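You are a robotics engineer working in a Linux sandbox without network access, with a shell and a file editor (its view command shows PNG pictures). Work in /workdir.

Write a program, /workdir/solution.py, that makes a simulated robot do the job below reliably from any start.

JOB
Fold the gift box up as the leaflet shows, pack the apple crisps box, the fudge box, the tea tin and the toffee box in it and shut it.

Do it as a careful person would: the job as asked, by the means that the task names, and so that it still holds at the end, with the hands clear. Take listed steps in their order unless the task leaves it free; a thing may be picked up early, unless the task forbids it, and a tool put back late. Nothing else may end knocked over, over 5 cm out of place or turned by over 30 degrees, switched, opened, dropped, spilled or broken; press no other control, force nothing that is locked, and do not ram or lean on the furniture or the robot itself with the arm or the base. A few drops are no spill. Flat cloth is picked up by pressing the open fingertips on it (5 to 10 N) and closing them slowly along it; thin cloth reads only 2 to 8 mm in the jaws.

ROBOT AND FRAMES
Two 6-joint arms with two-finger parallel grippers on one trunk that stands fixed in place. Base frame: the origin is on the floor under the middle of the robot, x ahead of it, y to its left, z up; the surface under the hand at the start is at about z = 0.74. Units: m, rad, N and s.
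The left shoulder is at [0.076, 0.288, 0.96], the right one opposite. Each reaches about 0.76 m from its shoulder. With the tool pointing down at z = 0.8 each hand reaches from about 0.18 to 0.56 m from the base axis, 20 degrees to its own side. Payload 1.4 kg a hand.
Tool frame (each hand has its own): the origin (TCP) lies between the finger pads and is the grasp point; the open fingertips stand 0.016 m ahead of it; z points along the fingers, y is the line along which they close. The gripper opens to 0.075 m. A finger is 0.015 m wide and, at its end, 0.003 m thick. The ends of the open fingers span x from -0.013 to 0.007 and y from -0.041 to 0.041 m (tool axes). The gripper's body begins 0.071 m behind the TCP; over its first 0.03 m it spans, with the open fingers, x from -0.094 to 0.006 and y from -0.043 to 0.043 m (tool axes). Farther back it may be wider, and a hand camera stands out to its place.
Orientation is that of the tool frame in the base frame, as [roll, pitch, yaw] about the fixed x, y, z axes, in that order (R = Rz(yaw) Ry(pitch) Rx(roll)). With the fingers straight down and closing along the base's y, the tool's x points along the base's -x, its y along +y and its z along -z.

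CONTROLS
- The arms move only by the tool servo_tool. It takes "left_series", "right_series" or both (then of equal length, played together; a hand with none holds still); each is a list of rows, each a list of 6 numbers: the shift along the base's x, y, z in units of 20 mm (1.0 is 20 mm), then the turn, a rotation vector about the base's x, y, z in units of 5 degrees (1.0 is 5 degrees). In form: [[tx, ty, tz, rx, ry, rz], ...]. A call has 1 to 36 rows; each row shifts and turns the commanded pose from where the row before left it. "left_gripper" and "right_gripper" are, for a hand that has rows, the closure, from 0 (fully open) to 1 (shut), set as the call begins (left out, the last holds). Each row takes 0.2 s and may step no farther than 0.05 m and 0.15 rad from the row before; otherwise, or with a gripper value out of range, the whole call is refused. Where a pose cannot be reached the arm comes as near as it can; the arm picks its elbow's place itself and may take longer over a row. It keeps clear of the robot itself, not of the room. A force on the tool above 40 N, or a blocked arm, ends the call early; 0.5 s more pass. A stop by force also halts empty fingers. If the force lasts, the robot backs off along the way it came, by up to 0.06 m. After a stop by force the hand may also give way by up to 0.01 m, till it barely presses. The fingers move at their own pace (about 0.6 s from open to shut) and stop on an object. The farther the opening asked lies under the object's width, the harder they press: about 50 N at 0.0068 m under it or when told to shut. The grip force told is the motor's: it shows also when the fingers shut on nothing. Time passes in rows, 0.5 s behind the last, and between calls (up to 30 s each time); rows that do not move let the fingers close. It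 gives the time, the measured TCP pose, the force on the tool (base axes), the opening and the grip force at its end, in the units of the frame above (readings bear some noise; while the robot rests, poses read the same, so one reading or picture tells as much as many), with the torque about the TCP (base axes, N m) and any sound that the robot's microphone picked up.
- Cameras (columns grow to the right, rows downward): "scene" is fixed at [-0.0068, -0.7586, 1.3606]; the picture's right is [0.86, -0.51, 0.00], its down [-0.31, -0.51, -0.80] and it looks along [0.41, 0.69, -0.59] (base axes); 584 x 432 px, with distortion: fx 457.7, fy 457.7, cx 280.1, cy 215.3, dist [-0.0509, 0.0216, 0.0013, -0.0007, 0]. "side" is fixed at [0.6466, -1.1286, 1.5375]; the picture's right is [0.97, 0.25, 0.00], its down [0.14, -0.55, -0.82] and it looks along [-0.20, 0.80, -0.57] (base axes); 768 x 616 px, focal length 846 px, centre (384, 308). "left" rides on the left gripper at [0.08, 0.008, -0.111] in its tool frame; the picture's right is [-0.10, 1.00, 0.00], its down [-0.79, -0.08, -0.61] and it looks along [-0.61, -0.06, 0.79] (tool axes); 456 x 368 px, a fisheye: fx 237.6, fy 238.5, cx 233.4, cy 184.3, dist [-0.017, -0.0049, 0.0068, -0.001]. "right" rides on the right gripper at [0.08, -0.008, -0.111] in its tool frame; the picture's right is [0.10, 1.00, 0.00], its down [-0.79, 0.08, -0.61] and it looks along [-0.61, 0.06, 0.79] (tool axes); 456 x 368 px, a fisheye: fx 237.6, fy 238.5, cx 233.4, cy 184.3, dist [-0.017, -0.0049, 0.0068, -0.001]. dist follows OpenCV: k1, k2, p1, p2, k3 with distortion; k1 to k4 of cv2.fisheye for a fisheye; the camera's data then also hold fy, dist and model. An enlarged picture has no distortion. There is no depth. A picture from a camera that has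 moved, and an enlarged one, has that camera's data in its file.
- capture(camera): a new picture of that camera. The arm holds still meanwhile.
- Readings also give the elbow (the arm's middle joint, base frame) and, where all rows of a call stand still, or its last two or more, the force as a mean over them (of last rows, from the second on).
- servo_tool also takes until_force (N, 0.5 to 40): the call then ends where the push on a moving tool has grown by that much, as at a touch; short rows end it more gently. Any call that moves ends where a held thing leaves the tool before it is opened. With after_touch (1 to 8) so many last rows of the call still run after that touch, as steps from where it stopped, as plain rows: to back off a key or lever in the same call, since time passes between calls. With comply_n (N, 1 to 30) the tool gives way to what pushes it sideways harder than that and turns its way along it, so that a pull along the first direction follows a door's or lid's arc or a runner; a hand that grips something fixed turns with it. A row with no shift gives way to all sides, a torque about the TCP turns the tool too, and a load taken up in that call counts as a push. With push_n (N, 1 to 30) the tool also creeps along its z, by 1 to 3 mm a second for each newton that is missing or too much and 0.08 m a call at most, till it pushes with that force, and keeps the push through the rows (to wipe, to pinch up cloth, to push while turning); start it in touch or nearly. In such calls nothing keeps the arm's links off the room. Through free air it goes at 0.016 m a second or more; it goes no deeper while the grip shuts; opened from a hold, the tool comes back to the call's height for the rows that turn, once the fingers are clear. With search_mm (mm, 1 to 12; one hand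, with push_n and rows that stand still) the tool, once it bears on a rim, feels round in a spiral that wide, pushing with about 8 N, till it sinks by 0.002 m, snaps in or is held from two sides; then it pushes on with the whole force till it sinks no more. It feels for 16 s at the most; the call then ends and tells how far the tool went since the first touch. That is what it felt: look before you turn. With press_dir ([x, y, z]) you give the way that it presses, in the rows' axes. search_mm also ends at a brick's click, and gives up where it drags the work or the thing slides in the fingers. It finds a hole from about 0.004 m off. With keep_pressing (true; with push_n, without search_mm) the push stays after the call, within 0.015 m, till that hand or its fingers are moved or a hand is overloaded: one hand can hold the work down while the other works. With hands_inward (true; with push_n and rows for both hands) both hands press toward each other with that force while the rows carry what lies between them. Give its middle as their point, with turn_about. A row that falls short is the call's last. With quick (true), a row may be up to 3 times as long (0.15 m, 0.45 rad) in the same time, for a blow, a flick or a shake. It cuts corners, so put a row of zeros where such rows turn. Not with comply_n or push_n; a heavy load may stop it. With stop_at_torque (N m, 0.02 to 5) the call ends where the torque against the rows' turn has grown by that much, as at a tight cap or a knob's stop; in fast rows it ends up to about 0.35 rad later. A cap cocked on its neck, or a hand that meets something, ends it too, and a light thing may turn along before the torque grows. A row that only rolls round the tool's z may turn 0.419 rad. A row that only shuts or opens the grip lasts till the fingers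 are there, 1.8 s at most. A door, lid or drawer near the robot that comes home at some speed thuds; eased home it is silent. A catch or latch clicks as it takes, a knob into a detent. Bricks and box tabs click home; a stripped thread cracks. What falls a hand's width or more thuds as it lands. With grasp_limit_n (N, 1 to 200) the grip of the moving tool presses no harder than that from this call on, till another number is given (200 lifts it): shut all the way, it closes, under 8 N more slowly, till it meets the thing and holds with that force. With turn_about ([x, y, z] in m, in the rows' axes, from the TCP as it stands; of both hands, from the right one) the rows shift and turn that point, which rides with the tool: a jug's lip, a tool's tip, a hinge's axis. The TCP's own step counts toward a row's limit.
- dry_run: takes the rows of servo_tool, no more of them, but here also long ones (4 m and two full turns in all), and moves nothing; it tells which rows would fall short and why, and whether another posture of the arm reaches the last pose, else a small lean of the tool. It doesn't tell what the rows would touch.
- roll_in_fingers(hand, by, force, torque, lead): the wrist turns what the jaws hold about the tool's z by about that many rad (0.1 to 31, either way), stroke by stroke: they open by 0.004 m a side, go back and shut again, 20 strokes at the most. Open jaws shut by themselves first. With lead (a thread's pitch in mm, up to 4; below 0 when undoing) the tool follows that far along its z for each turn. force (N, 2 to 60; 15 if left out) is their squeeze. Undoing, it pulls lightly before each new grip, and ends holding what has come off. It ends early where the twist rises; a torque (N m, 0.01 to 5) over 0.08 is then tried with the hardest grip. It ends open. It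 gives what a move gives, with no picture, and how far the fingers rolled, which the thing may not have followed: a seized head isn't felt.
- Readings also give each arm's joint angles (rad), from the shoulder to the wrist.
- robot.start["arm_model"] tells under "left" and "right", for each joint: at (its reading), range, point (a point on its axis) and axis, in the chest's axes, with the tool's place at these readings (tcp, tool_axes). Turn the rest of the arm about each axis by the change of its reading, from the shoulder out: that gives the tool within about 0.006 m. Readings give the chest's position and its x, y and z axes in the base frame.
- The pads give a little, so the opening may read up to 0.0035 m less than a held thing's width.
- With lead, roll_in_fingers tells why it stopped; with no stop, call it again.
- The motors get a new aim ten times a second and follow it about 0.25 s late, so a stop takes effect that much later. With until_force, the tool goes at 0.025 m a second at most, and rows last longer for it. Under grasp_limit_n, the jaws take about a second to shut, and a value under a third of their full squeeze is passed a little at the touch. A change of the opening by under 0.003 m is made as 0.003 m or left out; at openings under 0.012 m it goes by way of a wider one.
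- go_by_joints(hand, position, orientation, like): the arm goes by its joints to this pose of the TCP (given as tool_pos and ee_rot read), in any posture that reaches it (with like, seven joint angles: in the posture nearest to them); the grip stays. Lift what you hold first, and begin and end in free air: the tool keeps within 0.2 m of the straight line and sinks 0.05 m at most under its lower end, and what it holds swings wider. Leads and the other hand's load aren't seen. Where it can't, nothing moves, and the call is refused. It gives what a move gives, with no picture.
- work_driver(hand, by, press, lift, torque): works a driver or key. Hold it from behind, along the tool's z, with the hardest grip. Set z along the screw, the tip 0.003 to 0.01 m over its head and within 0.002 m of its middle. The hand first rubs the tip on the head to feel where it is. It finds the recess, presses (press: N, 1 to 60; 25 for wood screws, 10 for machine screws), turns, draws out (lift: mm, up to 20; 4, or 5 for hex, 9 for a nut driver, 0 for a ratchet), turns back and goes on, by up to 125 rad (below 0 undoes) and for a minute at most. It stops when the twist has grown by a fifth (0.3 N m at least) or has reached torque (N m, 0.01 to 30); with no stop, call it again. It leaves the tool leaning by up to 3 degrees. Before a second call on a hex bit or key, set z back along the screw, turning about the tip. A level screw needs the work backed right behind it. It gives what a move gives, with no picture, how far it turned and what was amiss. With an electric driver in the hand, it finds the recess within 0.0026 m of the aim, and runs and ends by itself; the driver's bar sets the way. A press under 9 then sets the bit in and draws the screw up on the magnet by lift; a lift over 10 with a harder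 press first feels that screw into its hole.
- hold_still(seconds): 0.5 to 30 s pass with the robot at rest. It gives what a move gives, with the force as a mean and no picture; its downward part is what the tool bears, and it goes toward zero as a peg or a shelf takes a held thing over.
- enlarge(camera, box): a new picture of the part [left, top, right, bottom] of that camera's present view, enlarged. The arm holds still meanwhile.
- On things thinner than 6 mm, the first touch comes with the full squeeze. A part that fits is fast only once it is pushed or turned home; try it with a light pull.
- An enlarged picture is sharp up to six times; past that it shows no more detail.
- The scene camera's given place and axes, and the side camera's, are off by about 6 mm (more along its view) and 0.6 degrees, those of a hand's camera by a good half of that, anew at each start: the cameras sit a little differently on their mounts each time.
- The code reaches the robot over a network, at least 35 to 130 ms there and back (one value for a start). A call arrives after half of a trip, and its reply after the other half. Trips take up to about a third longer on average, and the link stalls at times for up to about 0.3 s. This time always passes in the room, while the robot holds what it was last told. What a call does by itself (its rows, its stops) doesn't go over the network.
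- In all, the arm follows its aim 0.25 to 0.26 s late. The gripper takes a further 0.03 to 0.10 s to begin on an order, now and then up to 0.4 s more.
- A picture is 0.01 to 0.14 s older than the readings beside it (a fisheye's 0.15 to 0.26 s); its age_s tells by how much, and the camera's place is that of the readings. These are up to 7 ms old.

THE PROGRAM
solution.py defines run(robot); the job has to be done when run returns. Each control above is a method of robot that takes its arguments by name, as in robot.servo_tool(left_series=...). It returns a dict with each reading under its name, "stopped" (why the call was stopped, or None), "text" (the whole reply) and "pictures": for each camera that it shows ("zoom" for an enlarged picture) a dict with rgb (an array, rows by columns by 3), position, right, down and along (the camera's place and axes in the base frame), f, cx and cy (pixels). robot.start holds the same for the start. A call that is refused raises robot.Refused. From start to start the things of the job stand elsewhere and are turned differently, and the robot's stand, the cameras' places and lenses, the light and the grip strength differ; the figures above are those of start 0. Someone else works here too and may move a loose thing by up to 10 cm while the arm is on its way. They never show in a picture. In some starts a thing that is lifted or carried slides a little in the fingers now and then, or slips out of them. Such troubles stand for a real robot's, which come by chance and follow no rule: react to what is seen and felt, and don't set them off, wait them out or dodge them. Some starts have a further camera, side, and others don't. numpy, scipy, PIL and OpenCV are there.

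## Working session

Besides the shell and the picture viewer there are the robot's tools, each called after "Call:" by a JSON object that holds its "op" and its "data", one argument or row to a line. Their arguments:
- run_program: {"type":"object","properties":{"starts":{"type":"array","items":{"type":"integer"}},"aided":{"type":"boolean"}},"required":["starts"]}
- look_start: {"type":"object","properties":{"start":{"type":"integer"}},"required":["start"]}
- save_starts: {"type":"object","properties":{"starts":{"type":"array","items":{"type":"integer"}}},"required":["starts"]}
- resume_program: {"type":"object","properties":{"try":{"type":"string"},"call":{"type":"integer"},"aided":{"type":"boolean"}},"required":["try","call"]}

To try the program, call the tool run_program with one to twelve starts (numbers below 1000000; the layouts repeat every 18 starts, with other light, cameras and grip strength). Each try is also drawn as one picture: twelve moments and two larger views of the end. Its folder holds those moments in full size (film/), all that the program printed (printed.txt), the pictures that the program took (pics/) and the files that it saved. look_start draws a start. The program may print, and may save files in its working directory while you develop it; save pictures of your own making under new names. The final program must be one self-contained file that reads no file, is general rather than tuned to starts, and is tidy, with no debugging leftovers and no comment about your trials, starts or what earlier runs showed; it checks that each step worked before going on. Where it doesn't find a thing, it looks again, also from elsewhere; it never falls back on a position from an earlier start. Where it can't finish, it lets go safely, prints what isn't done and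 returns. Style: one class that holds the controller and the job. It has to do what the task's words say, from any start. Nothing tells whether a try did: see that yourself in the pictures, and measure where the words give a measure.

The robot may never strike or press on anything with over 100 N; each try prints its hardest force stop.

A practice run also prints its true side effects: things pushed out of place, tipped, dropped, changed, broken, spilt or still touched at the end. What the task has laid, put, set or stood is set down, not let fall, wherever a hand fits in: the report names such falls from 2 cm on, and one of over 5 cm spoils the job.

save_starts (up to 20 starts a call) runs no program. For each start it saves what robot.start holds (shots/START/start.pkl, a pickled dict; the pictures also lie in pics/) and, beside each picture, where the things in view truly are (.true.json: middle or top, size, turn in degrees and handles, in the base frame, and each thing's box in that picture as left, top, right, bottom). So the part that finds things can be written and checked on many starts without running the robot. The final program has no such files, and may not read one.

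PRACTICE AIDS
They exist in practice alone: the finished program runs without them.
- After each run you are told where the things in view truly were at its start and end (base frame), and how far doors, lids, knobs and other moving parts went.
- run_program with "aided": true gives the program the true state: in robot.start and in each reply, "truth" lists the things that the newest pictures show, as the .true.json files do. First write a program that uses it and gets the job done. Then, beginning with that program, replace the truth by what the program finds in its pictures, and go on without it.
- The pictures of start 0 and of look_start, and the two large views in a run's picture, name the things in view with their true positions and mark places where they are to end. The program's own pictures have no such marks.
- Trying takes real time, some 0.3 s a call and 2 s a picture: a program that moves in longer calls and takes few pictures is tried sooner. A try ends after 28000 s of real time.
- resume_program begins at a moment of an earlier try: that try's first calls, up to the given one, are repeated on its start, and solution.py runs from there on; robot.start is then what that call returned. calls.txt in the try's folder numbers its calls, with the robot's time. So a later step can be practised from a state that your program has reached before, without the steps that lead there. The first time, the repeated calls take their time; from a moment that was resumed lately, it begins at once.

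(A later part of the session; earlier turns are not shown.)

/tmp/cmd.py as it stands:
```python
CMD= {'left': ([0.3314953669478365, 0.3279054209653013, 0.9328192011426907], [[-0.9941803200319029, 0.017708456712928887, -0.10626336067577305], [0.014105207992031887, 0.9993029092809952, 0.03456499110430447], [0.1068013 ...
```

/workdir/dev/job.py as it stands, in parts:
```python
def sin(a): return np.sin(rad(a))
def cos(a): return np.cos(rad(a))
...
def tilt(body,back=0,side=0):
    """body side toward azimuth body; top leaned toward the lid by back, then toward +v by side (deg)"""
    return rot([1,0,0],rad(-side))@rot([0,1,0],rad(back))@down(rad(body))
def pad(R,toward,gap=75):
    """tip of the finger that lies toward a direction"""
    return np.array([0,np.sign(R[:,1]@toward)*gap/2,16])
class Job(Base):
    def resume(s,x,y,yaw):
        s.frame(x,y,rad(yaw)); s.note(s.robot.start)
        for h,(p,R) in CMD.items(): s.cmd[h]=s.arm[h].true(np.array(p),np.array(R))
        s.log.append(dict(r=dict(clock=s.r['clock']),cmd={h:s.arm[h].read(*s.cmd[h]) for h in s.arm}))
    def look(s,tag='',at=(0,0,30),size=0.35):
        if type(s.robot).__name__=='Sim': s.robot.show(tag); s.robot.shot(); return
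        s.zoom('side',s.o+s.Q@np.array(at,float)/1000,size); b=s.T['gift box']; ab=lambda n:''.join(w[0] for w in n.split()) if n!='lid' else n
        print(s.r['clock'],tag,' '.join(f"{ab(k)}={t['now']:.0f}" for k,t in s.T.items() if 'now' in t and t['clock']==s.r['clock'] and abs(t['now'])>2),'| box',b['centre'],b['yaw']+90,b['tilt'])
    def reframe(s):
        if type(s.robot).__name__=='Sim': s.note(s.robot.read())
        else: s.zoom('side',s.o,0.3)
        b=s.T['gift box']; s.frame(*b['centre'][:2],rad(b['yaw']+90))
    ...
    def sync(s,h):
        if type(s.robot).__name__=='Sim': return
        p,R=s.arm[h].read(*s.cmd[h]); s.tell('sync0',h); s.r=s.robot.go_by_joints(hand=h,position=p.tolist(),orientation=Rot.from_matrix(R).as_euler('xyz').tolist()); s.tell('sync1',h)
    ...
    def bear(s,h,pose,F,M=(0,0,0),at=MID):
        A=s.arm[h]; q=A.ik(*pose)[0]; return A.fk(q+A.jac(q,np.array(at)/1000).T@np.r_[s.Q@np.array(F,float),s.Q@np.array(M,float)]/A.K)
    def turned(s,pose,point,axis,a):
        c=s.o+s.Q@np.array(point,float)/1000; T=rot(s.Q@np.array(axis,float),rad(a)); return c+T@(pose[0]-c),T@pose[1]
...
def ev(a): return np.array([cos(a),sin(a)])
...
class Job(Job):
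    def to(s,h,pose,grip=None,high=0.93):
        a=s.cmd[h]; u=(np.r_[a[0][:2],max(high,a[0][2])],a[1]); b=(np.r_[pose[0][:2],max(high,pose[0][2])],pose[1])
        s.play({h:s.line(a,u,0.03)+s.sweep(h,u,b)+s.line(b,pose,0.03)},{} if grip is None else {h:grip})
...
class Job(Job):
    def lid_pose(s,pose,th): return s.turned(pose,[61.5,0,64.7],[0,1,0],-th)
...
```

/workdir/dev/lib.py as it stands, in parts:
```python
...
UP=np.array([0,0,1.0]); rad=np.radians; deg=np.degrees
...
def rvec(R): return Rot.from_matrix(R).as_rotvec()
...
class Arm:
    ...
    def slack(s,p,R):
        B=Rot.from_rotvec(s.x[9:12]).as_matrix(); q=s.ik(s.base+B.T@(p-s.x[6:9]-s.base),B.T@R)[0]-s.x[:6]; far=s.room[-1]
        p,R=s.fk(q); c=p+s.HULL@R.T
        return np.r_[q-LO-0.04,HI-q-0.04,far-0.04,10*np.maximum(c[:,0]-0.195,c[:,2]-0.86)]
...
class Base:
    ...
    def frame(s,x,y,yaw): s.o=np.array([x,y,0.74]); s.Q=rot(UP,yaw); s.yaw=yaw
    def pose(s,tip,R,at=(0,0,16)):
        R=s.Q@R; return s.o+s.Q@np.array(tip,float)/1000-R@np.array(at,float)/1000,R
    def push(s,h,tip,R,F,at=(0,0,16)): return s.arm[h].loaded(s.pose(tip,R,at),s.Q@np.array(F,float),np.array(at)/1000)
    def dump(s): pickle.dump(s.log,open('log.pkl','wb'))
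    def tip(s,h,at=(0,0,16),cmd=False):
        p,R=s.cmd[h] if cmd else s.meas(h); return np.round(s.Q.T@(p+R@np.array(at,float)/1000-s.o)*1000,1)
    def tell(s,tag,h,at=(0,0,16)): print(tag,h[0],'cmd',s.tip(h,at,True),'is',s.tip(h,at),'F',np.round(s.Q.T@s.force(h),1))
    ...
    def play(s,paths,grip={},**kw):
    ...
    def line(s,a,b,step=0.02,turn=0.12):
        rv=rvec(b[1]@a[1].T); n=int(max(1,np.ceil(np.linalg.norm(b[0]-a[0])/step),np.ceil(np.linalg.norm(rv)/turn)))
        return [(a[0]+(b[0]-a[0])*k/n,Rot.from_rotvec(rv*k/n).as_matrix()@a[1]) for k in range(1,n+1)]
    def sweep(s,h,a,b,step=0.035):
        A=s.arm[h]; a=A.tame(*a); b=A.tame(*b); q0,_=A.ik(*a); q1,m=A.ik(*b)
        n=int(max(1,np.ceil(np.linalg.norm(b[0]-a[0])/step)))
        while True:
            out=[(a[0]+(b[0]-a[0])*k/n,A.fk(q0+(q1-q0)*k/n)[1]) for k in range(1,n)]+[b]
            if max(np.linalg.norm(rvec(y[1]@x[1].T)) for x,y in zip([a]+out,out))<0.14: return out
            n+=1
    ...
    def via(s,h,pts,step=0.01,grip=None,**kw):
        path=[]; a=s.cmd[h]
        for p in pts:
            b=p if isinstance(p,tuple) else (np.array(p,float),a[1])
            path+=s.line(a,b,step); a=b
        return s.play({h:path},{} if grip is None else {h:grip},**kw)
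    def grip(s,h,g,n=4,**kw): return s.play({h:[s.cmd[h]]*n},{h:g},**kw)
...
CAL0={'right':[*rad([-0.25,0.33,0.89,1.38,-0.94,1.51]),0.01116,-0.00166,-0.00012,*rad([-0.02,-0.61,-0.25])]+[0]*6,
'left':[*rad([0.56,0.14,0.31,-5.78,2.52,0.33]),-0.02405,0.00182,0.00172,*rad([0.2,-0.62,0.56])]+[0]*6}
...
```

```bash
cd /workdir; sed -n 520,604p dev/job.py; cat runs/082_start0/printed.txt | cut -c1-220
```

```text
        s.via(h,[s.pose(P,R)]*3); s.grip(h,0.6); s.L('open',h)
class Job(Job):
    def to(s,h,pose,grip=None,high=0.93):
        a=s.cmd[h]; u=(np.r_[a[0][:2],max(high,a[0][2])],a[1]); b=(np.r_[pose[0][:2],max(high,pose[0][2])],pose[1])
        s.play({h:s.line(a,u,0.03)+s.sweep(h,u,b)+s.line(b,pose,0.03)},{} if grip is None else {h:grip})
    def pack(s,name,h,u,v,lean):
        g=SIDE[h]; A=s.arm[h]; c0=np.zeros(3)
        for k in range(3):
            s.snap('side'); t=s.T[name]; c=np.array(t['centre']); L,Wd,H=t['size']; best=None
            if np.linalg.norm(c-c0)<0.003: break
            c0=c
            for yaw in(t['yaw'],t['yaw']+180):
                R=down(rad(yaw)); p=np.r_[c[:2],0.74+H-0.014]; p,R=A.tame(p+UP*0.016,R); m=min(A.slack(p,R)[[5,11]].min(),0.3)+0.1*cos(yaw+90*g)
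                if best is None or m>best[0]: best=(m,yaw,p,R)
            _,yaw,p,R=best
            if k==0: s.to(h,(s.o+s.Q@[0.0,0.33*g,0.15],R),high=0.88); s.to(h,(p+s.Q@[0,0.15*g,0.07],R),high=0.85)
            s.to(h,(p+0.07*UP,R),grip=0.1,high=0.84)
        s.sync(h); s.via(h,[(p,R)]*2,step=0.015); s.grip(h,1,n=6,grasp_limit_n=8); print(name,'op',s.r[h+'_opening'],s.r[h+'_grip_force'],A.tamed)
        p,R=s.meas(h); Ri=rot(UP,rad(yaw)); rel=(Ri.T@(p-c),Ri.T@R)
        def P(z,u=u,v=v):
            Rb=s.Q@rot([0,1,0],rad(lean))@rot(UP,rad(-90*g)); cz=3+H*500*cos(lean)+Wd*500*abs(sin(lean))+z
            return s.o+s.Q@np.array([u,v,cz])/1000+Rb@rel[0],Rb@rel[1]
        b=s.Q.T@(p-s.o)*1000; s.via(h,[(p+0.06*UP,R),(s.o+s.Q@np.array([b[0],g*max(330,g*b[1]),100])/1000,R)],step=0.03)
        s.to(h,P(80,-30,310*g),high=0.84); s.via(h,[P(80,-30),P(80,u-15),P(80,u-15)],step=0.03); s.sync(h); s.via(h,[P(40,u-3),P(10),P(-1),P(-1)],step=0.012); s.tell('down',h); s.look('down')
        s.grip(h,1-(Wd*1000+7)/75,n=3); s.look('open'); p,R=s.cmd[h]; s.via(h,[(p-R[:,2]*0.09,R),P(90,-30),P(90,-30,300*g)],step=0.025); s.snap('side'); t=s.T[name]; b=s.T['gift box']; s.frame(*b['centre'][:2],rad(b['yaw']+90)); print(name,np.round(s.Q.T@(t['centre']-s.o)*1000),t['yaw']-b['yaw'],t['tilt'],b['centre'])
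class Job(Job):
    def lid_pose(s,pose,th): return s.turned(pose,[61.5,0,64.7],[0,1,0],-th)
    def wings(s,lean=30,top=52):
        def P(h,a,th=0,back=0):
            g=SIDE[h]; R=tilt(0,back=-lean); p=s.pose(np.array([61.5-35,92.5*g,64.7+82])-R[:,2]*back,R)
            return s.lid_pose(s.turned(p,[61.5,92.5*g,0],[0,0,1],(a-90)*g),th)
        for h in SIDE: s.to(h,P(h,0,0,70),grip=0.5); s.sync(h)
        s.play({h:s.line(s.cmd[h],P(h,0),0.015)+[P(h,0)] for h in SIDE}); s.play({h:[P(h,0)]*5 for h in SIDE},{h:1 for h in SIDE},grasp_limit_n=200); s.look('pinch',(30,0,100),0.4); print(s.r['left_opening'],s.r['right_opening'])
        s.play({h:[s.bear(h,P(h,a),[0,0,-1.5]) for a in(*range(6,95,6),94)] for h in SIDE}); s.look('folded',(30,0,100),0.4)
        s.play({h:[s.bear(h,P(h,94,t),[0,0,-2],[0,-0.15,0]) for t in(*range(4,top+1,4),top)] for h in SIDE}); s.look('tilted',(30,0,100),0.4)
        s.play({h:[P(h,92,top)]*3 for h in SIDE},{h:0.85 for h in SIDE}); s.play({h:s.line(s.cmd[h],P(h,92,top,60)) for h in SIDE}); s.look('left alone',(30,0,100),0.4)
        for h,g in SIDE.items(): p,R=s.cmd[h]; s.via(h,[(p+s.Q@[0,0.1*g,0.03],R)],step=0.03)
    def flap_pose(s,pose,f,th): return s.lid_pose(s.turned(pose,[61.5,0,184.1],[0,1,0],-f),th)
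    def crease_flap(s,h,th=50,top=60,cone=35):
        g=SIDE[h]; R=tilt(-90*g,side=cone*g); P=lambda f,back=0:s.flap_pose(s.pose(np.array([61.5,62*g,184.1+36])-R[:,2]*back,R),f,th)
        s.to(h,P(0,60),grip=0.3); s.sync(h); s.via(h,[P(0)]*2,step=0.015); s.grip(h,1,n=5,grasp_limit_n=200); s.look('flap',(0,0,100),0.4); print(s.r[h+'_opening'])
        s.via(h,[P(f) for f in(*range(6,top+1,6),top)],step=0.02); s.look('creased',(0,0,100),0.4); s.via(h,[P(40),P(28)]); s.grip(h,0.7,n=2); s.via(h,[P(28,60)],step=0.02); s.look('free',(0,0,100),0.4)
    def shut(s,h,th=50):
        g=SIDE[h]; Hf=np.array([61.5-119.4*sin(th),64.7+119.4*cos(th)]); D=lambda a:np.array([-cos(a),sin(a)])
        def P(f,r,lean,gap,up=0):
            R=tilt(-90*g,back=lean,side=10*g); q=Hf+r*D(90-th-f)+(2+up)*D(180-th-f); return s.pose([q[0],25*g,q[1]],R,pad(R,[-1,0,0],gap))
        at=lambda gap:pad(tilt(-90*g),[-1,0,0],gap); push=lambda p,f,N,gap:s.bear(h,p,[-N*D(-th-f)[0]*-1,0,N*D(-th-f)[1]],at=at(gap))
        s.to(h,P(25,46,-20,56,25),grip=1-56/75); s.sync(h)
        for f,r,l,gap in((50,44,-20,56),(80,40,-16,56),(100,37,-15,49),(114,35,-16,42)):
            s.via(h,[push(P(f,r,l,gap),f,4,gap)]*2,grip=1-gap/75,step=0.012); s.look(f,(0,0,100),0.4)
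        W=P(114,35,-16,42)
        for t in(10,17,24): s.via(h,[s.bear(h,s.lid_pose(W,t),[0,0,-4])]*2,step=0.008); s.look('t%d'%t,(0,0,60),0.3)
        p,R=s.lid_pose(W,24); s.via(h,[(p,R),(p-R[:,2]*0.05,R)],grip=0.25); s.look('let go',(0,0,60),0.3)
        R=tilt(-90*g,back=-5,side=10*g); s.via(h,[s.pose([-35,0,115],R)]*2,grip=1,step=0.02); s.via(h,[s.push(h,[-42,0,z],R,[0,0,-4]) for z in(95,80,67)]+[s.push(h,[-42,0,66],R,[0,0,-10])]*3); s.look('pressed',(0,0,60),0.3)
        s.via(h,[s.pose([-42,0,120],R)],step=0.02); s.look('done',(0,0,60),0.3); s.grip(h,1,n=20); s.look('done',(0,0,60),0.3)
class Job(Job):
    def wings(s,lean=30,top=46,goal=(.42,0,0)):
        def P(h,a,th=0,back=0,d=(0,0,0)):
            g=SIDE[h]; R=tilt(0,back=-lean); p=s.pose(np.array([61.5-35,92.5*g,64.7+82])-R[:,2]*back+np.multiply(d,[1,g,1]),R)
            return s.lid_pose(s.turned(p,[61.5,92.5*g,0],[0,0,1],(a-90)*g),th)
        for h in SIDE: s.to(h,P(h,0,0,60),grip=0.5); s.sync(h)
        s.play({h:s.line(s.cmd[h],P(h,0),0.015)+[P(h,0)] for h in SIDE}); s.play({h:[P(h,0)]*5 for h in SIDE},{h:1 for h in SIDE},grasp_limit_n=200); print(s.r['left_opening'],s.r['right_opening'])
        a0=np.array([*s.o[:2],s.yaw]); paths={h:[] for h in SIDE}
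        for t in (*np.linspace(0,1,17)[1:],1):
            s.frame(*(a0+(np.array(goal)-a0)*t))
            for h in SIDE: paths[h].append(s.bear(h,P(h,94*t),[0,0,0]))
        s.play(paths); s.look('folded',(30,0,100),0.4)
        s.play({h:[s.bear(h,P(h,94,t),[0,0,-2],[0,-0.15,0]) for t in(*range(4,top+1,4),top,top)] for h in SIDE}); s.look('tilted',(30,0,100),0.4)
        s.play({h:[P(h,92,top)]*3 for h in SIDE},{h:0.85 for h in SIDE}); s.look('open',(30,0,100),0.4); s.play({h:[P(h,92,top,0,d) for d in((0,0,15),(-4,0,32),(-4,0,32),(-4,30,34),(0,70,36))] for h in SIDE}); s.look('left alone',(30,0,100),0.4)
    def doorstop(s,h):
        Q=lambda d,F=(0,0):s.W(h,np.array([86,63])+d*ev(36),54,0,F,U=-51)
        s.via(h,[Q(70)]*2,step=0.025,grip=1); s.sync(h); s.via(h,[Q(20),Q(0),Q(0),Q(0,(0,-6)),Q(0,(0,-6))],step=0.012); s.tell('stop',h); s.look('stop',(0,0,100),0.4); s.Qs=Q
    def shut(s,h,th=50):
        g=SIDE[h]; Hf=np.array([61.5-119.4*sin(th),64.7+119.4*cos(th)]); D=lambda a:np.array([-cos(a),sin(a)])
        def P(f,r,lean,gap,up=0):
            R=tilt(-90*g,back=lean,side=10*g); q=Hf+r*D(90-th-f)+(2+up)*D(180-th-f); return s.pose([q[0],25*g,q[1]],R,pad(R,[-1,0,0],gap))
        at=lambda gap:pad(tilt(-90*g),[-1,0,0],gap); push=lambda p,f,N,gap:s.bear(h,p,[N*D(-th-f)[0],0,N*D(-th-f)[1]],at=at(gap))
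        p,R=P(-8,42,-20,56,25); s.to(h,(p+s.Q@[0,0.1*g,0],R),grip=1-56/75); s.via(h,[(p,R)],step=0.03); s.sync(h)
        for f,r,l,gap in((0,42,-20,56),(25,42,-20,56),(50,42,-20,56),(80,40,-16,56),(100,37,-15,49),(114,35,-16,42)):
            s.via(h,[push(P(f,r,l,gap),f,4,gap)]*2,grip=1-gap/75,step=0.012); s.look(f,(0,0,100),0.4)
        W=P(114,35,-16,42); s.via(OTHER[h],[s.Qs(0),s.Qs(70)],step=0.02); s.look('alone',(0,0,100),0.4)
        for t in(10,17,24): s.via(h,[s.bear(h,s.lid_pose(W,t),[0,0,-4])]*2,step=0.008); s.look('t%d'%t,(0,0,60),0.3)
        p,R=s.lid_pose(W,24); s.via(h,[(p,R),(p-R[:,2]*0.05,R)],grip=0.25); s.look('let go',(0,0,60),0.3)
        R=tilt(-90*g,back=-5,side=10*g); s.via(h,[s.pose([-35,0,115],R)]*2,grip=1,step=0.02); s.via(h,[s.push(h,[-42,0,z],R,[0,0,-4]) for z in(95,80,67)]+[s.push(h,[-42,0,66],R,[0,0,-10])]*3); s.look('pressed',(0,0,60),0.3)
        s.via(h,[s.pose([-42,0,120],R)],step=0.02); s.look('done',(0,0,60),0.3); s.grip(h,1,n=20); s.look('done',(0,0,60),0.3)
sync0 l cmd [ 61.5 157.5 198.7] is [ 61.3 158.9 198.6] F [ 1.5 -0.2  0. ]
sync1 l cmd [ 61.5 157.5 198.7] is [ 61.7 158.6 198.5] F [ 1.4 -0.1  0.2]
sync0 r cmd [  61.5 -157.5  198.7] is [  61.7 -159.3  200. ] F [ 1.3 -0.5 -0.1]
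sync1 r cmd [  61.5 -157.5  198.7] is [  61.8 -159.   198.6] F [ 7.2 -1.3  2.3]
0.002 0.0024
610.9 folded rwt=81 rlw=94 row=90 riw=98 llw=93 rbe=90 lwt=82 tf=-4 liw=97 | box [0.417, -0.004, 0.742] 0.0 0
614.2 tilted rwt=81 rlw=94 rfe=90 row=90 riw=98 llw=94 rbe=90 lwt=82 low=90 liw=97 | box [0.422, -0.003, 0.742] -1.0 0
615.5 open rwt=81 rlw=69 rfe=90 row=90 riw=98 llw=66 lwt=82 low=90 liw=97 lfe=90 | box [0.421, -0.001, 0.741] -1.0 0
tamed right 615.5 20
617.6 left alone rwt=81 rlw=69 rfe=90 row=90 riw=98 llw=66 lwt=82 low=90 liw=97 lfe=90 | box [0.421, -0.001, 0.741] -1.0 0
sync0 l cmd [-45.3 144.1 105.2] is [-45.1 144.8 105.7] F [-3.7 -1.1  0.6]
sync1 l cmd [-45.3 144.1 105.2] is [-45.2 144.5 105.7] F [-0.4 -1.3  0.7]
stop l cmd [-56.7  98.5  40.1] is [-46.1  90.   62.8] F [0.1 0.2 5.2]
624.8 stop rwt=81 rlw=68 rfe=90 llw=66 lwt=82 low=90 lbe=90 liw=97 lfe=90 fw=90 | box [0.421, -0.001, 0.742] -1.0 0
sync0 r cmd [-11.7 -26.7 200.2] is [-11.4 -26.6 198.2] F [-3.3 -2.5 -0.3]
sync1 r cmd [-11.7 -26.7 200.2] is [-12.2 -27.1 199.3] F [-1.  -0.8  0. ]
632.8 0 rlw=64 llw=52 lwt=82 low=90 lbe=90 lid=14 liw=97 lfe=90 fw=90 | box [0.421, -0.001, 0.742] -1.0 0
634.1 25 rlw=64 llw=52 lwt=82 low=90 lbe=90 lid=14 liw=97 lfe=90 fw=90 | box [0.421, -0.001, 0.742] -1.0 0
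635.3 50 rlw=64 llw=52 lwt=82 low=90 lbe=90 lid=14 liw=97 lfe=90 fw=90 | box [0.421, -0.001, 0.742] -1.0 0
636.8 80 rwt=81 rlw=63 llw=52 lwt=82 low=90 lbe=90 lid=14 liw=97 lfe=90 | box [0.421, -0.001, 0.742] -1.0 0
638.1 100 rwt=81 rlw=63 llw=52 lwt=82 low=90 lbe=90 lid=14 liw=97 lfe=90 | box [0.421, -0.001, 0.742] -1.0 0
639.2 114 rwt=81 rlw=62 llw=52 lwt=82 low=90 lbe=90 lid=14 liw=97 lfe=90 | box [0.421, -0.001, 0.742] -1.0 0
641.0 alone rwt=81 rlw=60 llw=52 lwt=82 low=90 lid=14 liw=97 lfe=90 fw=90 | box [0.421, -0.001, 0.741] -1.0 0
643.5 t10 rwt=81 rlw=60 rfe=90 row=90 riw=98 llw=52 lwt=82 low=90 lid=14 fw=90 | box [0.421, -0.001, 0.741] -1.0 0
644.8 t17 rwt=81 rlw=60 rfe=90 row=90 riw=98 llw=52 lwt=82 low=90 lfe=90 fw=90 | box [0.421, -0.001, 0.741] -1.0 0
646.1 t24 rwt=81 rfe=90 row=90 riw=98 llw=52 lwt=82 low=90 liw=97 lfe=90 fw=90 | box [0.421, -0.001, 0.741] -1.0 0
648.5 let go rwt=81 rlw=60 rfe=90 llw=52 lwt=82 low=90 lbe=90 liw=97 lfe=90 fw=90 | box [0.423, -0.001, 0.741] -1.0 0
TEXT 653.8 ['the right forearm leant on something, up to 6 N']
653.8 pressed rwt=81 rfe=90 riw=98 llw=52 lwt=82 low=90 lid=15 liw=97 lfe=90 fw=90 | box [0.422, 0.0, 0.742] -1.0 0
TEXT 655.5 ['the right forearm leant on something, up to 5 N']
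655.5 done rwt=81 rlw=58 llw=52 lwt=82 low=90 lid=15 liw=97 lfe=90 fw=90 | box [0.421, -0.001, 0.741] -1.0 0
660.2 done rwt=81 rlw=58 llw=52 lwt=82 low=90 lid=15 liw=97 lfe=90 fw=90 | box [0.421, -0.001, 0.741] -1.0 0
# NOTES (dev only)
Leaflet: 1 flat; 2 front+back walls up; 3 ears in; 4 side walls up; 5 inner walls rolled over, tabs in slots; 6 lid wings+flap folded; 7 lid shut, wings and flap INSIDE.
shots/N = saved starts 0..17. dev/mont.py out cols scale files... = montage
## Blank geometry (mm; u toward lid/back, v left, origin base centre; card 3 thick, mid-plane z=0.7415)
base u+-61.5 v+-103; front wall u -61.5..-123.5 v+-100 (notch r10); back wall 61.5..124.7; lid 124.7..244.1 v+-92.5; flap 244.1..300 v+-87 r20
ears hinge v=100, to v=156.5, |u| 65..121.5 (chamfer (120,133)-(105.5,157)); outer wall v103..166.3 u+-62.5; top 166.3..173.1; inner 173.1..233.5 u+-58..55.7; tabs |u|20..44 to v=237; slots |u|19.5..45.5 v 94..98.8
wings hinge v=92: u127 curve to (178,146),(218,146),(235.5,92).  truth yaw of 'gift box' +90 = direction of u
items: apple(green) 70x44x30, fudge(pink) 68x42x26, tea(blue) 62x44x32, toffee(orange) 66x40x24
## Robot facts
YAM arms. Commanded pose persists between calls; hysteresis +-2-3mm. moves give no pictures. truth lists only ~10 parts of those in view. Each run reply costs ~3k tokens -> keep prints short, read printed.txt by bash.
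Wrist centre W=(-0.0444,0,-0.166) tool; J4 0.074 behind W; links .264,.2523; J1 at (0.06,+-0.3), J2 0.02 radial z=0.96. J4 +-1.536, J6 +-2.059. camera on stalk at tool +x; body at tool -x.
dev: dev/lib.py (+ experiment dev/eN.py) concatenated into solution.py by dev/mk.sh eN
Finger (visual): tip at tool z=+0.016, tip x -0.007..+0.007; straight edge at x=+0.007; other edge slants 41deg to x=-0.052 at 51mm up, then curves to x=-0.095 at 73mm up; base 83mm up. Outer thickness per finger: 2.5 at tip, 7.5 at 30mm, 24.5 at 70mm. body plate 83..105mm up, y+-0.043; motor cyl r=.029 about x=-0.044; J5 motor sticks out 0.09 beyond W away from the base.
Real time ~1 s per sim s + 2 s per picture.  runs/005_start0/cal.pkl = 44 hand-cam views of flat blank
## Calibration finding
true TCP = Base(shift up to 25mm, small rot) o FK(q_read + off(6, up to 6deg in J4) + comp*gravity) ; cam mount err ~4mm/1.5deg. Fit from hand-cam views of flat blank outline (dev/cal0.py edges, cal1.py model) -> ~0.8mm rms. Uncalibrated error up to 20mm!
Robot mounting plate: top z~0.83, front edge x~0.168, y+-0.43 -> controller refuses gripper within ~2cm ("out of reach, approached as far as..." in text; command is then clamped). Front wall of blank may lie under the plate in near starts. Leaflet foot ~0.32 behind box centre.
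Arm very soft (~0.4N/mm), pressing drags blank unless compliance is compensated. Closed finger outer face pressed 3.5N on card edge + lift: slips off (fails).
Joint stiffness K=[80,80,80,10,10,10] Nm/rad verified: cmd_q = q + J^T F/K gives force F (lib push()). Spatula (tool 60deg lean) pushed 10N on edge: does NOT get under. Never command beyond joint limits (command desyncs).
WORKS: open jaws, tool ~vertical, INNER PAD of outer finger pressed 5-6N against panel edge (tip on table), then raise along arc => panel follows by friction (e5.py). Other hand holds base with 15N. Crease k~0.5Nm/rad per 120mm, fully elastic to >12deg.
Springback (ear,start0): set ~ 0.6*(max-12deg) (57->26,85->44,109->58,127->69,145->80,162->90), no creep. ~1.45 Nm/rad per m crease.
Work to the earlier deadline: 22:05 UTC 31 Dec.
## Plan
0 find blank, calibrate, clear items. 1 back ears set 90 on table. 2 raise back wall by ear handle. 3 front wall overfold, front ears. 4 side walls roll over. 5 pack. 6 wings, flap, lid.
```

```bash
cd /workdir; ls runs/082_start0/pics | head -40; tail -30 runs/082_start0/calls.txt | cut -c1-140; ls start0/pics; cat dev/mk.sh
```

```text
489_zoom.json
489_zoom.png
490_side.json
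490_side.png
491_zoom.json
491_zoom.png
499_zoom.json
499_zoom.png
501_zoom.json
501_zoom.png
503_zoom.json
503_zoom.png
505_zoom.json
505_zoom.png
506_zoom.json
506_zoom.png
510_zoom.json
510_zoom.png
516_zoom.json
516_zoom.png
518_zoom.json
518_zoom.png
520_zoom.json
520_zoom.png
522_zoom.json
522_zoom.png
524_zoom.json
524_zoom.png
526_zoom.json
526_zoom.png
528_zoom.json
528_zoom.png
530_zoom.json
530_zoom.png
532_zoom.json
532_zoom.png
534_zoom.json
534_zoom.png
536_zoom.json
536_zoom.png
449 631.0 s go_by_joints
450 632.8 s servo_tool
451 632.9 s enlarge
452 634.1 s servo_tool
453 634.1 s enlarge
454 635.3 s servo_tool
455 635.4 s enlarge
456 636.8 s servo_tool
457 636.9 s enlarge
458 638.1 s servo_tool
459 638.2 s enlarge
460 639.2 s servo_tool
461 639.2 s enlarge
462 641.0 s servo_tool
463 641.1 s enlarge
464 643.5 s servo_tool
465 643.6 s enlarge
466 644.8 s servo_tool
467 644.9 s enlarge
468 646.1 s servo_tool
469 646.1 s enlarge
470 648.5 s servo_tool
471 648.6 s enlarge
472 650.6 s servo_tool
473 653.8 s servo_tool
474 653.9 s enlarge
475 655.5 s servo_tool
476 655.6 s enlarge
477 660.2 s servo_tool
478 660.2 s enlarge
000_left.json
000_left.png
000_right.json
000_right.png
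000_scene.json
000_scene.png
000_side.json
000_side.png
#!/bin/bash
# mk.sh eN [run call]  -> solution.py ; with run+call, embeds the commanded poses at that call as CMD
cd /workdir
python3 - "$2" "$3" > /tmp/cmd.py <<'EOF2'
import sys,pickle
run,call=sys.argv[1:3]
if run:
    t=[float(l.split()[1]) for l in open(f'runs/{run}/calls.txt') if l.split()[0]==call][0]
    L=[l for l in pickle.load(open(f'runs/{run}/log.pkl','rb')) if l['r']['clock']<=t+0.06]
    print('CMD=',{h:(v[0].tolist(),v[1].tolist()) for h,v in L[-1]['cmd'].items()})
else: print('CMD={}')
EOF2
cat dev/lib.py /tmp/cmd.py dev/job.py dev/$1.py > solution.py; python3 -m py_compile solution.py
```

```bash
cd /workdir
cat >> dev/job.py <<'E'
class Job(Job):
    def wing_pose(s,h,a,th=0,back=0,d=(0,0,0),lean=20):
        g=SIDE[h]; R=tilt(0,back=-lean); p=s.pose(np.array([61.5-40,92.5*g,64.7+83])-R[:,2]*back+np.multiply(d,[1,g,1]),R)
        return s.lid_pose(s.turned(p,[61.5,92.5*g,0],[0,0,1],(a-90)*g),th)
    def wings(s,top=54,goal=(.435,0,0)):
        P=s.wing_pose
        for h in SIDE: s.to(h,P(h,0,0,60),grip=0.5); s.sync(h)
        s.play({h:s.line(s.cmd[h],P(h,0),0.015)+[P(h,0)] for h in SIDE}); s.play({h:[P(h,0)]*5 for h in SIDE},{h:1 for h in SIDE},grasp_limit_n=200); print(s.r['left_opening'],s.r['right_opening'])
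        a0=np.array([*s.o[:2],s.yaw]); paths={h:[] for h in SIDE}
        for t in (*np.linspace(0,1,17)[1:],1):
            s.frame(*(a0+(np.array(goal)-a0)*t))
            for h in SIDE: paths[h].append(s.bear(h,P(h,94*t),[0,0,0]))
        s.play(paths); s.look('folded',(30,0,100),0.4)
        s.play({h:[s.bear(h,P(h,94,t),[0,0,-2],[0,-0.15,0]) for t in(*range(4,top+1,4),top,top)] for h in SIDE}); s.look('tilted',(30,0,100),0.4)
        for h in SIDE: s.tell('tilt',h); print(s.tip(h,(0,0,-84)))
    def leave_wing(s,h,top=54):
        P=s.wing_pose; s.play({h:[P(h,92,top)]*3},{h:0.87}); s.via(h,[P(h,92,top,0,d) for d in((0,0,14),(-2,0,27),(-2,0,27),(-2,30,28),(0,70,28))],step=0.015); s.look('left wing',(30,0,100),0.4)
    def shut(s,h,th=54):
        g=SIDE[h]; o=OTHER[h]; D=lambda a:np.array([-cos(a),sin(a)])
        def P(f,r,lean,gap,up=0,th=th,v=45):
            R=tilt(-90*g,back=lean,side=10*g); q=np.array([61.5-119.4*sin(th),64.7+119.4*cos(th)])+r*D(90-th-f)+(2+up)*D(180-th-f); return s.pose([q[0],v*g,q[1]],R,pad(R,[-1,0,0],gap))
        at=lambda gap:pad(tilt(-90*g),[-1,0,0],gap); push=lambda p,f,N,gap:s.bear(h,p,[N*D(-th-f)[0],0,N*D(-th-f)[1]],at=at(gap))
        s.leave_wing(h); p,R=s.cmd[h]; s.via(h,[(p+0.06*UP+s.Q@[0,0.02*g,0],R)],step=0.03)
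        s.to(h,P(0,42,-20,56,40,v=180),grip=1-56/75); s.via(h,[P(0,42,-20,56,40)]*2,step=0.03); s.sync(h); s.via(h,[push(P(0,42,-20,56),0,1.5,56)]*2,step=0.012); s.look('B holds',(0,0,100),0.4)
        s.leave_wing(o); s.doorstop(o)
        for f,r,l,gap in((25,42,-20,56),(50,42,-20,56),(80,40,-16,56),(100,37,-15,49),(114,35,-16,42)):
            s.via(h,[push(P(f,r,l,gap),f,4.5,gap)]*2,grip=1-gap/75,step=0.012); s.look(f,(0,0,100),0.4)
        W=P(114,35,-16,42); s.via(h,[s.bear(h,W,[1,0,-2])]*2); s.via(o,[s.Qs(0),s.Qs(70)],step=0.02); s.look('alone',(0,0,100),0.4)
        for t in(8,14,20): s.via(h,[s.bear(h,s.lid_pose(W,t),[0,0,-4])]*2,step=0.008); s.look('t%d'%t,(0,0,60),0.3)
        R=tilt(-90*g,back=-20,side=10*g); at=pad(R,[1,0,0],75); s.via(h,[s.push(h,[-22,45*g,z],R,[0,0,-4],at) for z in(85,75,67)]+[s.push(h,[-22,45*g,66],R,[0,0,-10],at)]*3,grip=0); s.look('pressed',(0,0,60),0.3)
        s.via(h,[s.pose([-22,45*g,130],R,at)],step=0.02); s.look('done',(0,0,60),0.3); s.grip(h,0,n=20); s.look('done',(0,0,60),0.3)
    def doorstop(s,h):
        Q=lambda d,F=(0,0):s.W(h,np.array([86,63])+d*ev(36),54,0,F,U=-51)
        s.via(h,[Q(70)]*2,step=0.025,grip=1); s.sync(h); s.via(h,[Q(20),Q(0),Q(0),Q(0,(0,-10)),Q(0,(0,-10))],step=0.012); s.tell('stop',h); s.look('stop',(0,0,100),0.4); s.Qs=Q
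E
cat > dev/e69.py <<'E'
def run(robot,cal=CAL0):
    s=Job(robot,cal); s.resume(.392,-.042,11); s.reframe(); s.wings(); s.dump(); s.reframe(); s.shut('right'); s.dump()
E
cat /tmp/t.py | head -30; bash dev/mk.sh e69 079_start0 425
```

```text
exec(open('/workdir/dev/lib.py').read()); CMD={}
exec(open('/workdir/dev/job.py').read())
s=Job.__new__(Job); s.arm={h:Arm(h) for h in SIDE}
for h in SIDE: s.arm[h].x=np.array(CAL0[h])
names=[f'lo{i+1}' for i in range(6)]+[f'hi{i+1}' for i in range(6)]+['far']+['hull']*10
def rep(tag,h,p):
    g=s.arm[h].slack(*p); q=s.arm[h].ik(*p)[0]; print(tag,h[0],np.round(deg(q)),{names[i]:round(v,2) for i,v in enumerate(g) if v<0.1})
for fr in((.39,-.043,10),(.42,0,0),(.44,0,0)):
    s.frame(fr[0],fr[1],rad(fr[2])); print(fr)
    def P(h,a,th=0,back=0,lean=30):
        g=SIDE[h]; R=tilt(0,back=-lean); p=s.pose(np.array([61.5-35,92.5*g,64.7+82])-R[:,2]*back,R)
        return s.lid_pose(s.turned(p,[61.5,92.5*g,0],[0,0,1],(a-90)*g),th)
    for h in SIDE:
        for a,th,b in((0,0,60),(0,0,0),(45,0,0),(94,40,0),(94,52,0),(94,52,30)): rep((a,th,b),h,P(h,a,th,b))
    h='right'; g=-1
    for cone in(35,55):
        R=tilt(-90*g,side=cone*g); F=lambda f,back=0,th=50:s.flap_pose(s.pose(np.array([61.5,62*g,184.1+36])-R[:,2]*back,R),f,th)
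        for f in(0,30,60): rep(('flap',cone,f),h,F(f))
```

Call:
{"op": "resume_program", "data": {
  "try": "079_start0",
  "call": 425,
  "aided": true
}}

```text
start 0: the program crashed; ended at 631 s after 27 calls; force stops 0; side effects: gift box flap is still touched; gift box left dust is still touched; picture: runs/083_start0/film.png
truly, at the start (base frame, m): gift box middle [0.342, -0.112, 0.741], turned -74.0 degrees; apple crisps box middle [0.467, 0.264, 0.755], turned 56.0 degrees; gift box inside top [0.346, -0.111, 0.743], turned -74.0 degrees; fudge box middle [0.469, 0.147, 0.753], turned 85.0 degrees; tea tin middle [0.338, -0.477, 0.756], turned -158.0 degrees; toffee box middle [0.572, -0.274, 0.752], turned 176.0 degrees; gift box left wall top middle [0.296, 0.052, 0.741], turned to 0.0 degrees (shut 90.0, open 0.0); gift box left inner wall middle [0.287, 0.085, 0.741], turned to 0.0 degrees (shut 90.0, open 0.0); gift box left outer wall middle [0.306, 0.018, 0.741], turned to 0.0 degrees (shut 90.0, open 0.0); gift box left back ear middle [0.396, 0.036, 0.741], turned to 0.0 degrees (shut 90.0, open 0.0); gift box left front ear middle [0.219, -0.014, 0.741], turned to -0.0 degrees (shut 90.0, open 0.0); gift box right front ear middle [0.287, -0.259, 0.741], turned to -0.0 degrees (shut 90.0, open 0.0); gift box right outer wall middle [0.378, -0.242, 0.741], turned to 0.0 degrees (shut 90.0, open 0.0); gift box left lid wing middle [0.489, 0.049, 0.741], turned to 0.0 degrees (shut 90.0, open 0.0); gift box right wall top middle [0.387, -0.275, 0.741], turned to 0.0 degrees (shut 90.0, open 0.0); gift box back wall middle [0.431, -0.087, 0.741], turned to -0.0 degrees (shut 90.0, open 0.0)
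truly, at the end (base frame, m): gift box middle [0.442, -0.004, 0.744], turned -95.0 degrees; apple crisps box middle [0.467, 0.264, 0.755], turned 56.0 degrees; fudge box middle [0.469, 0.147, 0.753], turned 85.0 degrees; tea tin middle [0.338, -0.477, 0.756], turned -158.0 degrees; toffee box middle [0.572, -0.274, 0.752], turned 176.0 degrees; gift box left lid wing middle [0.444, 0.087, 0.825], turned to 91.8 degrees (shut 90.0, open 0.0); gift box left wall top middle [0.448, 0.096, 0.807], turned to 82.5 degrees (shut 90.0, open 0.0); gift box tuck flap middle [0.381, 0.001, 0.896], turned to -3.2 degrees (shut 90.0, open 0.0); gift box left inner wall middle [0.448, 0.092, 0.777], turned to 96.8 degrees (shut 90.0, open 0.0); gift box left outer wall middle [0.449, 0.099, 0.775], turned to 89.6 degrees (shut 90.0, open 0.0); gift box front wall middle [0.379, 0.001, 0.773], turned to 90.3 degrees (shut 90.0, open 0.0); gift box left back ear middle [0.482, 0.093, 0.774], turned to 89.6 degrees (shut 90.0, open 0.0); gift box lid middle [0.451, -0.005, 0.844], turned to 51.1 degrees (shut 90.0, open 0.0); gift box right lid wing middle [0.429, -0.096, 0.825], turned to 88.1 degrees (shut 90.0, open 0.0); gift box right wall top middle [0.431, -0.104, 0.807], turned to 81.0 degrees (shut 90.0, open 0.0); gift box back wall middle [0.501, -0.009, 0.777], turned to 91.2 degrees (shut 90.0, open 0.0)
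truly, parts that move: gift box left wall top turns from 90 (shut) to 0 (open) degrees: 0 at the start, 0 to 82.5 on the way, 82.5 at the end; gift box left inner wall turns from 90 (shut) to 0 (open) degrees: 0 at the start, 0 to 96.8 on the way, 96.8 at the end; gift box left outer wall turns from 90 (shut) to 0 (open) degrees: 0 at the start, 0 to 89.6 on the way, 89.6 at the end; gift box left back ear turns from 90 (shut) to 0 (open) degrees: 0 at the start, 0 to 89.6 on the way, 89.6 at the end; gift box left front ear turns from 90 (shut) to 0 (open) degrees: -0 at the start, -0 to 89.6 on the way, 89.6 at the end; gift box right front ear turns from 90 (shut) to 0 (open) degrees: -0 at the start, -0 to 89.6 on the way, 89.6 at the end; gift box right outer wall turns from 90 (shut) to 0 (open) degrees: 0 at the start, 0 to 89.6 on the way, 89.6 at the end; gift box left lid wing turns from 90 (shut) to 0 (open) degrees: 0 at the start, -1.4 to 93.3 on the way, 91.8 at the end
0 lbe=90 lid=52 liw=97 fw=90 | box [0.438, 0.0, 0.742] 1.0 0
sync0 r cmd [-18.1 -46.7 203. ] is [-19.9 -47.4 203.4] F [-0.8 -1.7 -0.7]
sync1 r cmd [-18.1 -46.7 203. ] is [-17.8 -47.3 203.6] F [-4.4 -3.7 -1.5]
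627.8 B holds rwt=81 rlw=88 llw=93 lwt=82 low=90 lbe=90 lid=52 tf=-16 liw=97 fw=90 | box [0.438, 0.001, 0.741] 1.0 0
TEXT 629.2 ['left hand out of reach, approached as far as the arm can: row 1 (row 1: the arm would meet the other arm; short by 0.01 m and 0.035 rad)']
TEXT 630.0 ['left hand out of reach, approached as far as the arm can: row 1 (row 1: the arm would meet the other arm; short by 0.013 m and 0.017 rad)']
630.0 left wing rwt=81 rlw=88 llw=88 lwt=82 low=90 lbe=90 lid=51 tf=-3 liw=97 fw=90 | box [0.442, -0.005, 0.743] -5.0 2
TEXT 631.4 ['left hand out of reach, approached as far as the arm can: row 1 (row 1: the arm would meet the other arm; short by 0.006 m and 0.122 rad)']
sync0 l cmd [-36.2  92.3  75.6] is [-36.2  92.3  75.6] F [-0.9  0.5  0.1]
Traceback (most recent call last):
  File "solution.py", line 798, in run
    s=Job(robot,cal); s.resume(.392,-.042,11); s.reframe(); s.wings(); s.dump(); s.reframe(); s.shut('right'); s.dump()
                                                                                              ~~~~~~^^^^^^^^^
  File "solution.py", line 787, in shut
    s.leave_wing(o); s.doorstop(o)
                     ~~~~~~~~~~^^^
  File "solution.py", line 796, in doorstop
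    s.via(h,[Q(70)]*2,step=0.025,grip=1); s.sync(h); s.via(h,[Q(20),Q(0),Q(0),Q(0,(0,-10)),Q(0,(0,-10))],step=0.012); s.tell('stop',h); s.look('stop',(0,0,100),0.4); s.Qs=Q
                                          ~~~~~~^^^
  File "solution.py", line 383, in sync
    p,R=s.arm[h].read(*s.cmd[h]); s.tell('sync0',h); s.r=s.robot.go_by_joints(hand=h,position=p.tolist(),orientation=Rot.from_matrix(R).as_euler('xyz').tolist()); s.tell('sync1',h)
                                                         ~~~~~~~~~~~~~~~~~~~~^^^^^^^^^^^^^^^^^^^^^^^^^^^^^^^^^^^^^^^^^^^^^^^^^^^^^^^^^^^^^^^^^^^^^^^^^^^^^^^^^^^^
Refused: it found no way there; nothing moved
```

```bash
cd /workdir; cat > dev/e70.py <<'E'
def run(robot,cal={}):
    s=Job(robot,cal); s.frame(.42,0,0); rng=np.random.default_rng(1); out=[]
    def rows(a,b): return [float(x) for x in np.r_[(b[0]-a[0])/0.02,deg(rvec(b[1]@a[1].T))/5]]
    home={h:s.pose([-80,230*g,200],tilt(0)) for h,g in SIDE.items()}
    s.play({h:s.line(s.cmd[h],home[h]) for h in SIDE})
    while len(out)<500:
        T={}
        for h,g in SIDE.items():
            while True:
                R=tilt(rng.uniform(-110,110),back=rng.uniform(-70,5),side=g*rng.uniform(-25,45)); p=s.pose([rng.uniform(-80,60),g*rng.uniform(-30,100),rng.uniform(20,200)],R)
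                far=(p[0]+[0,.13*g,0],p[1])
                if min(s.arm[h].slack(*p).min(),s.arm[h].slack(*far).min())>0.03: break
            T[h]=(far,p)
        a={}
        for h in SIDE:
            way=s.sweep(h,home[h],T[h][0],1.0); idx=np.linspace(0,len(way)-1,5).round().astype(int)[1:]; way=[home[h]]+[way[i] for i in idx]+[(T[h][0][0]+(T[h][1][0]-T[h][0][0])*k/26,T[h][0][1]) for k in range(1,27)]
            a[h+'_series']=[rows(x,y) for x,y in zip(way,way[1:])]
        try: t=robot.dry_run(**a)['text']
        except robot.Refused as e: t='REF '+str(e)
        out.append((T,t))
        if len(out)<4: print(t[:500])
    pickle.dump(out,open('dry.pkl','wb'))
E
bash dev/mk.sh e70
```

```text
(no output)
```

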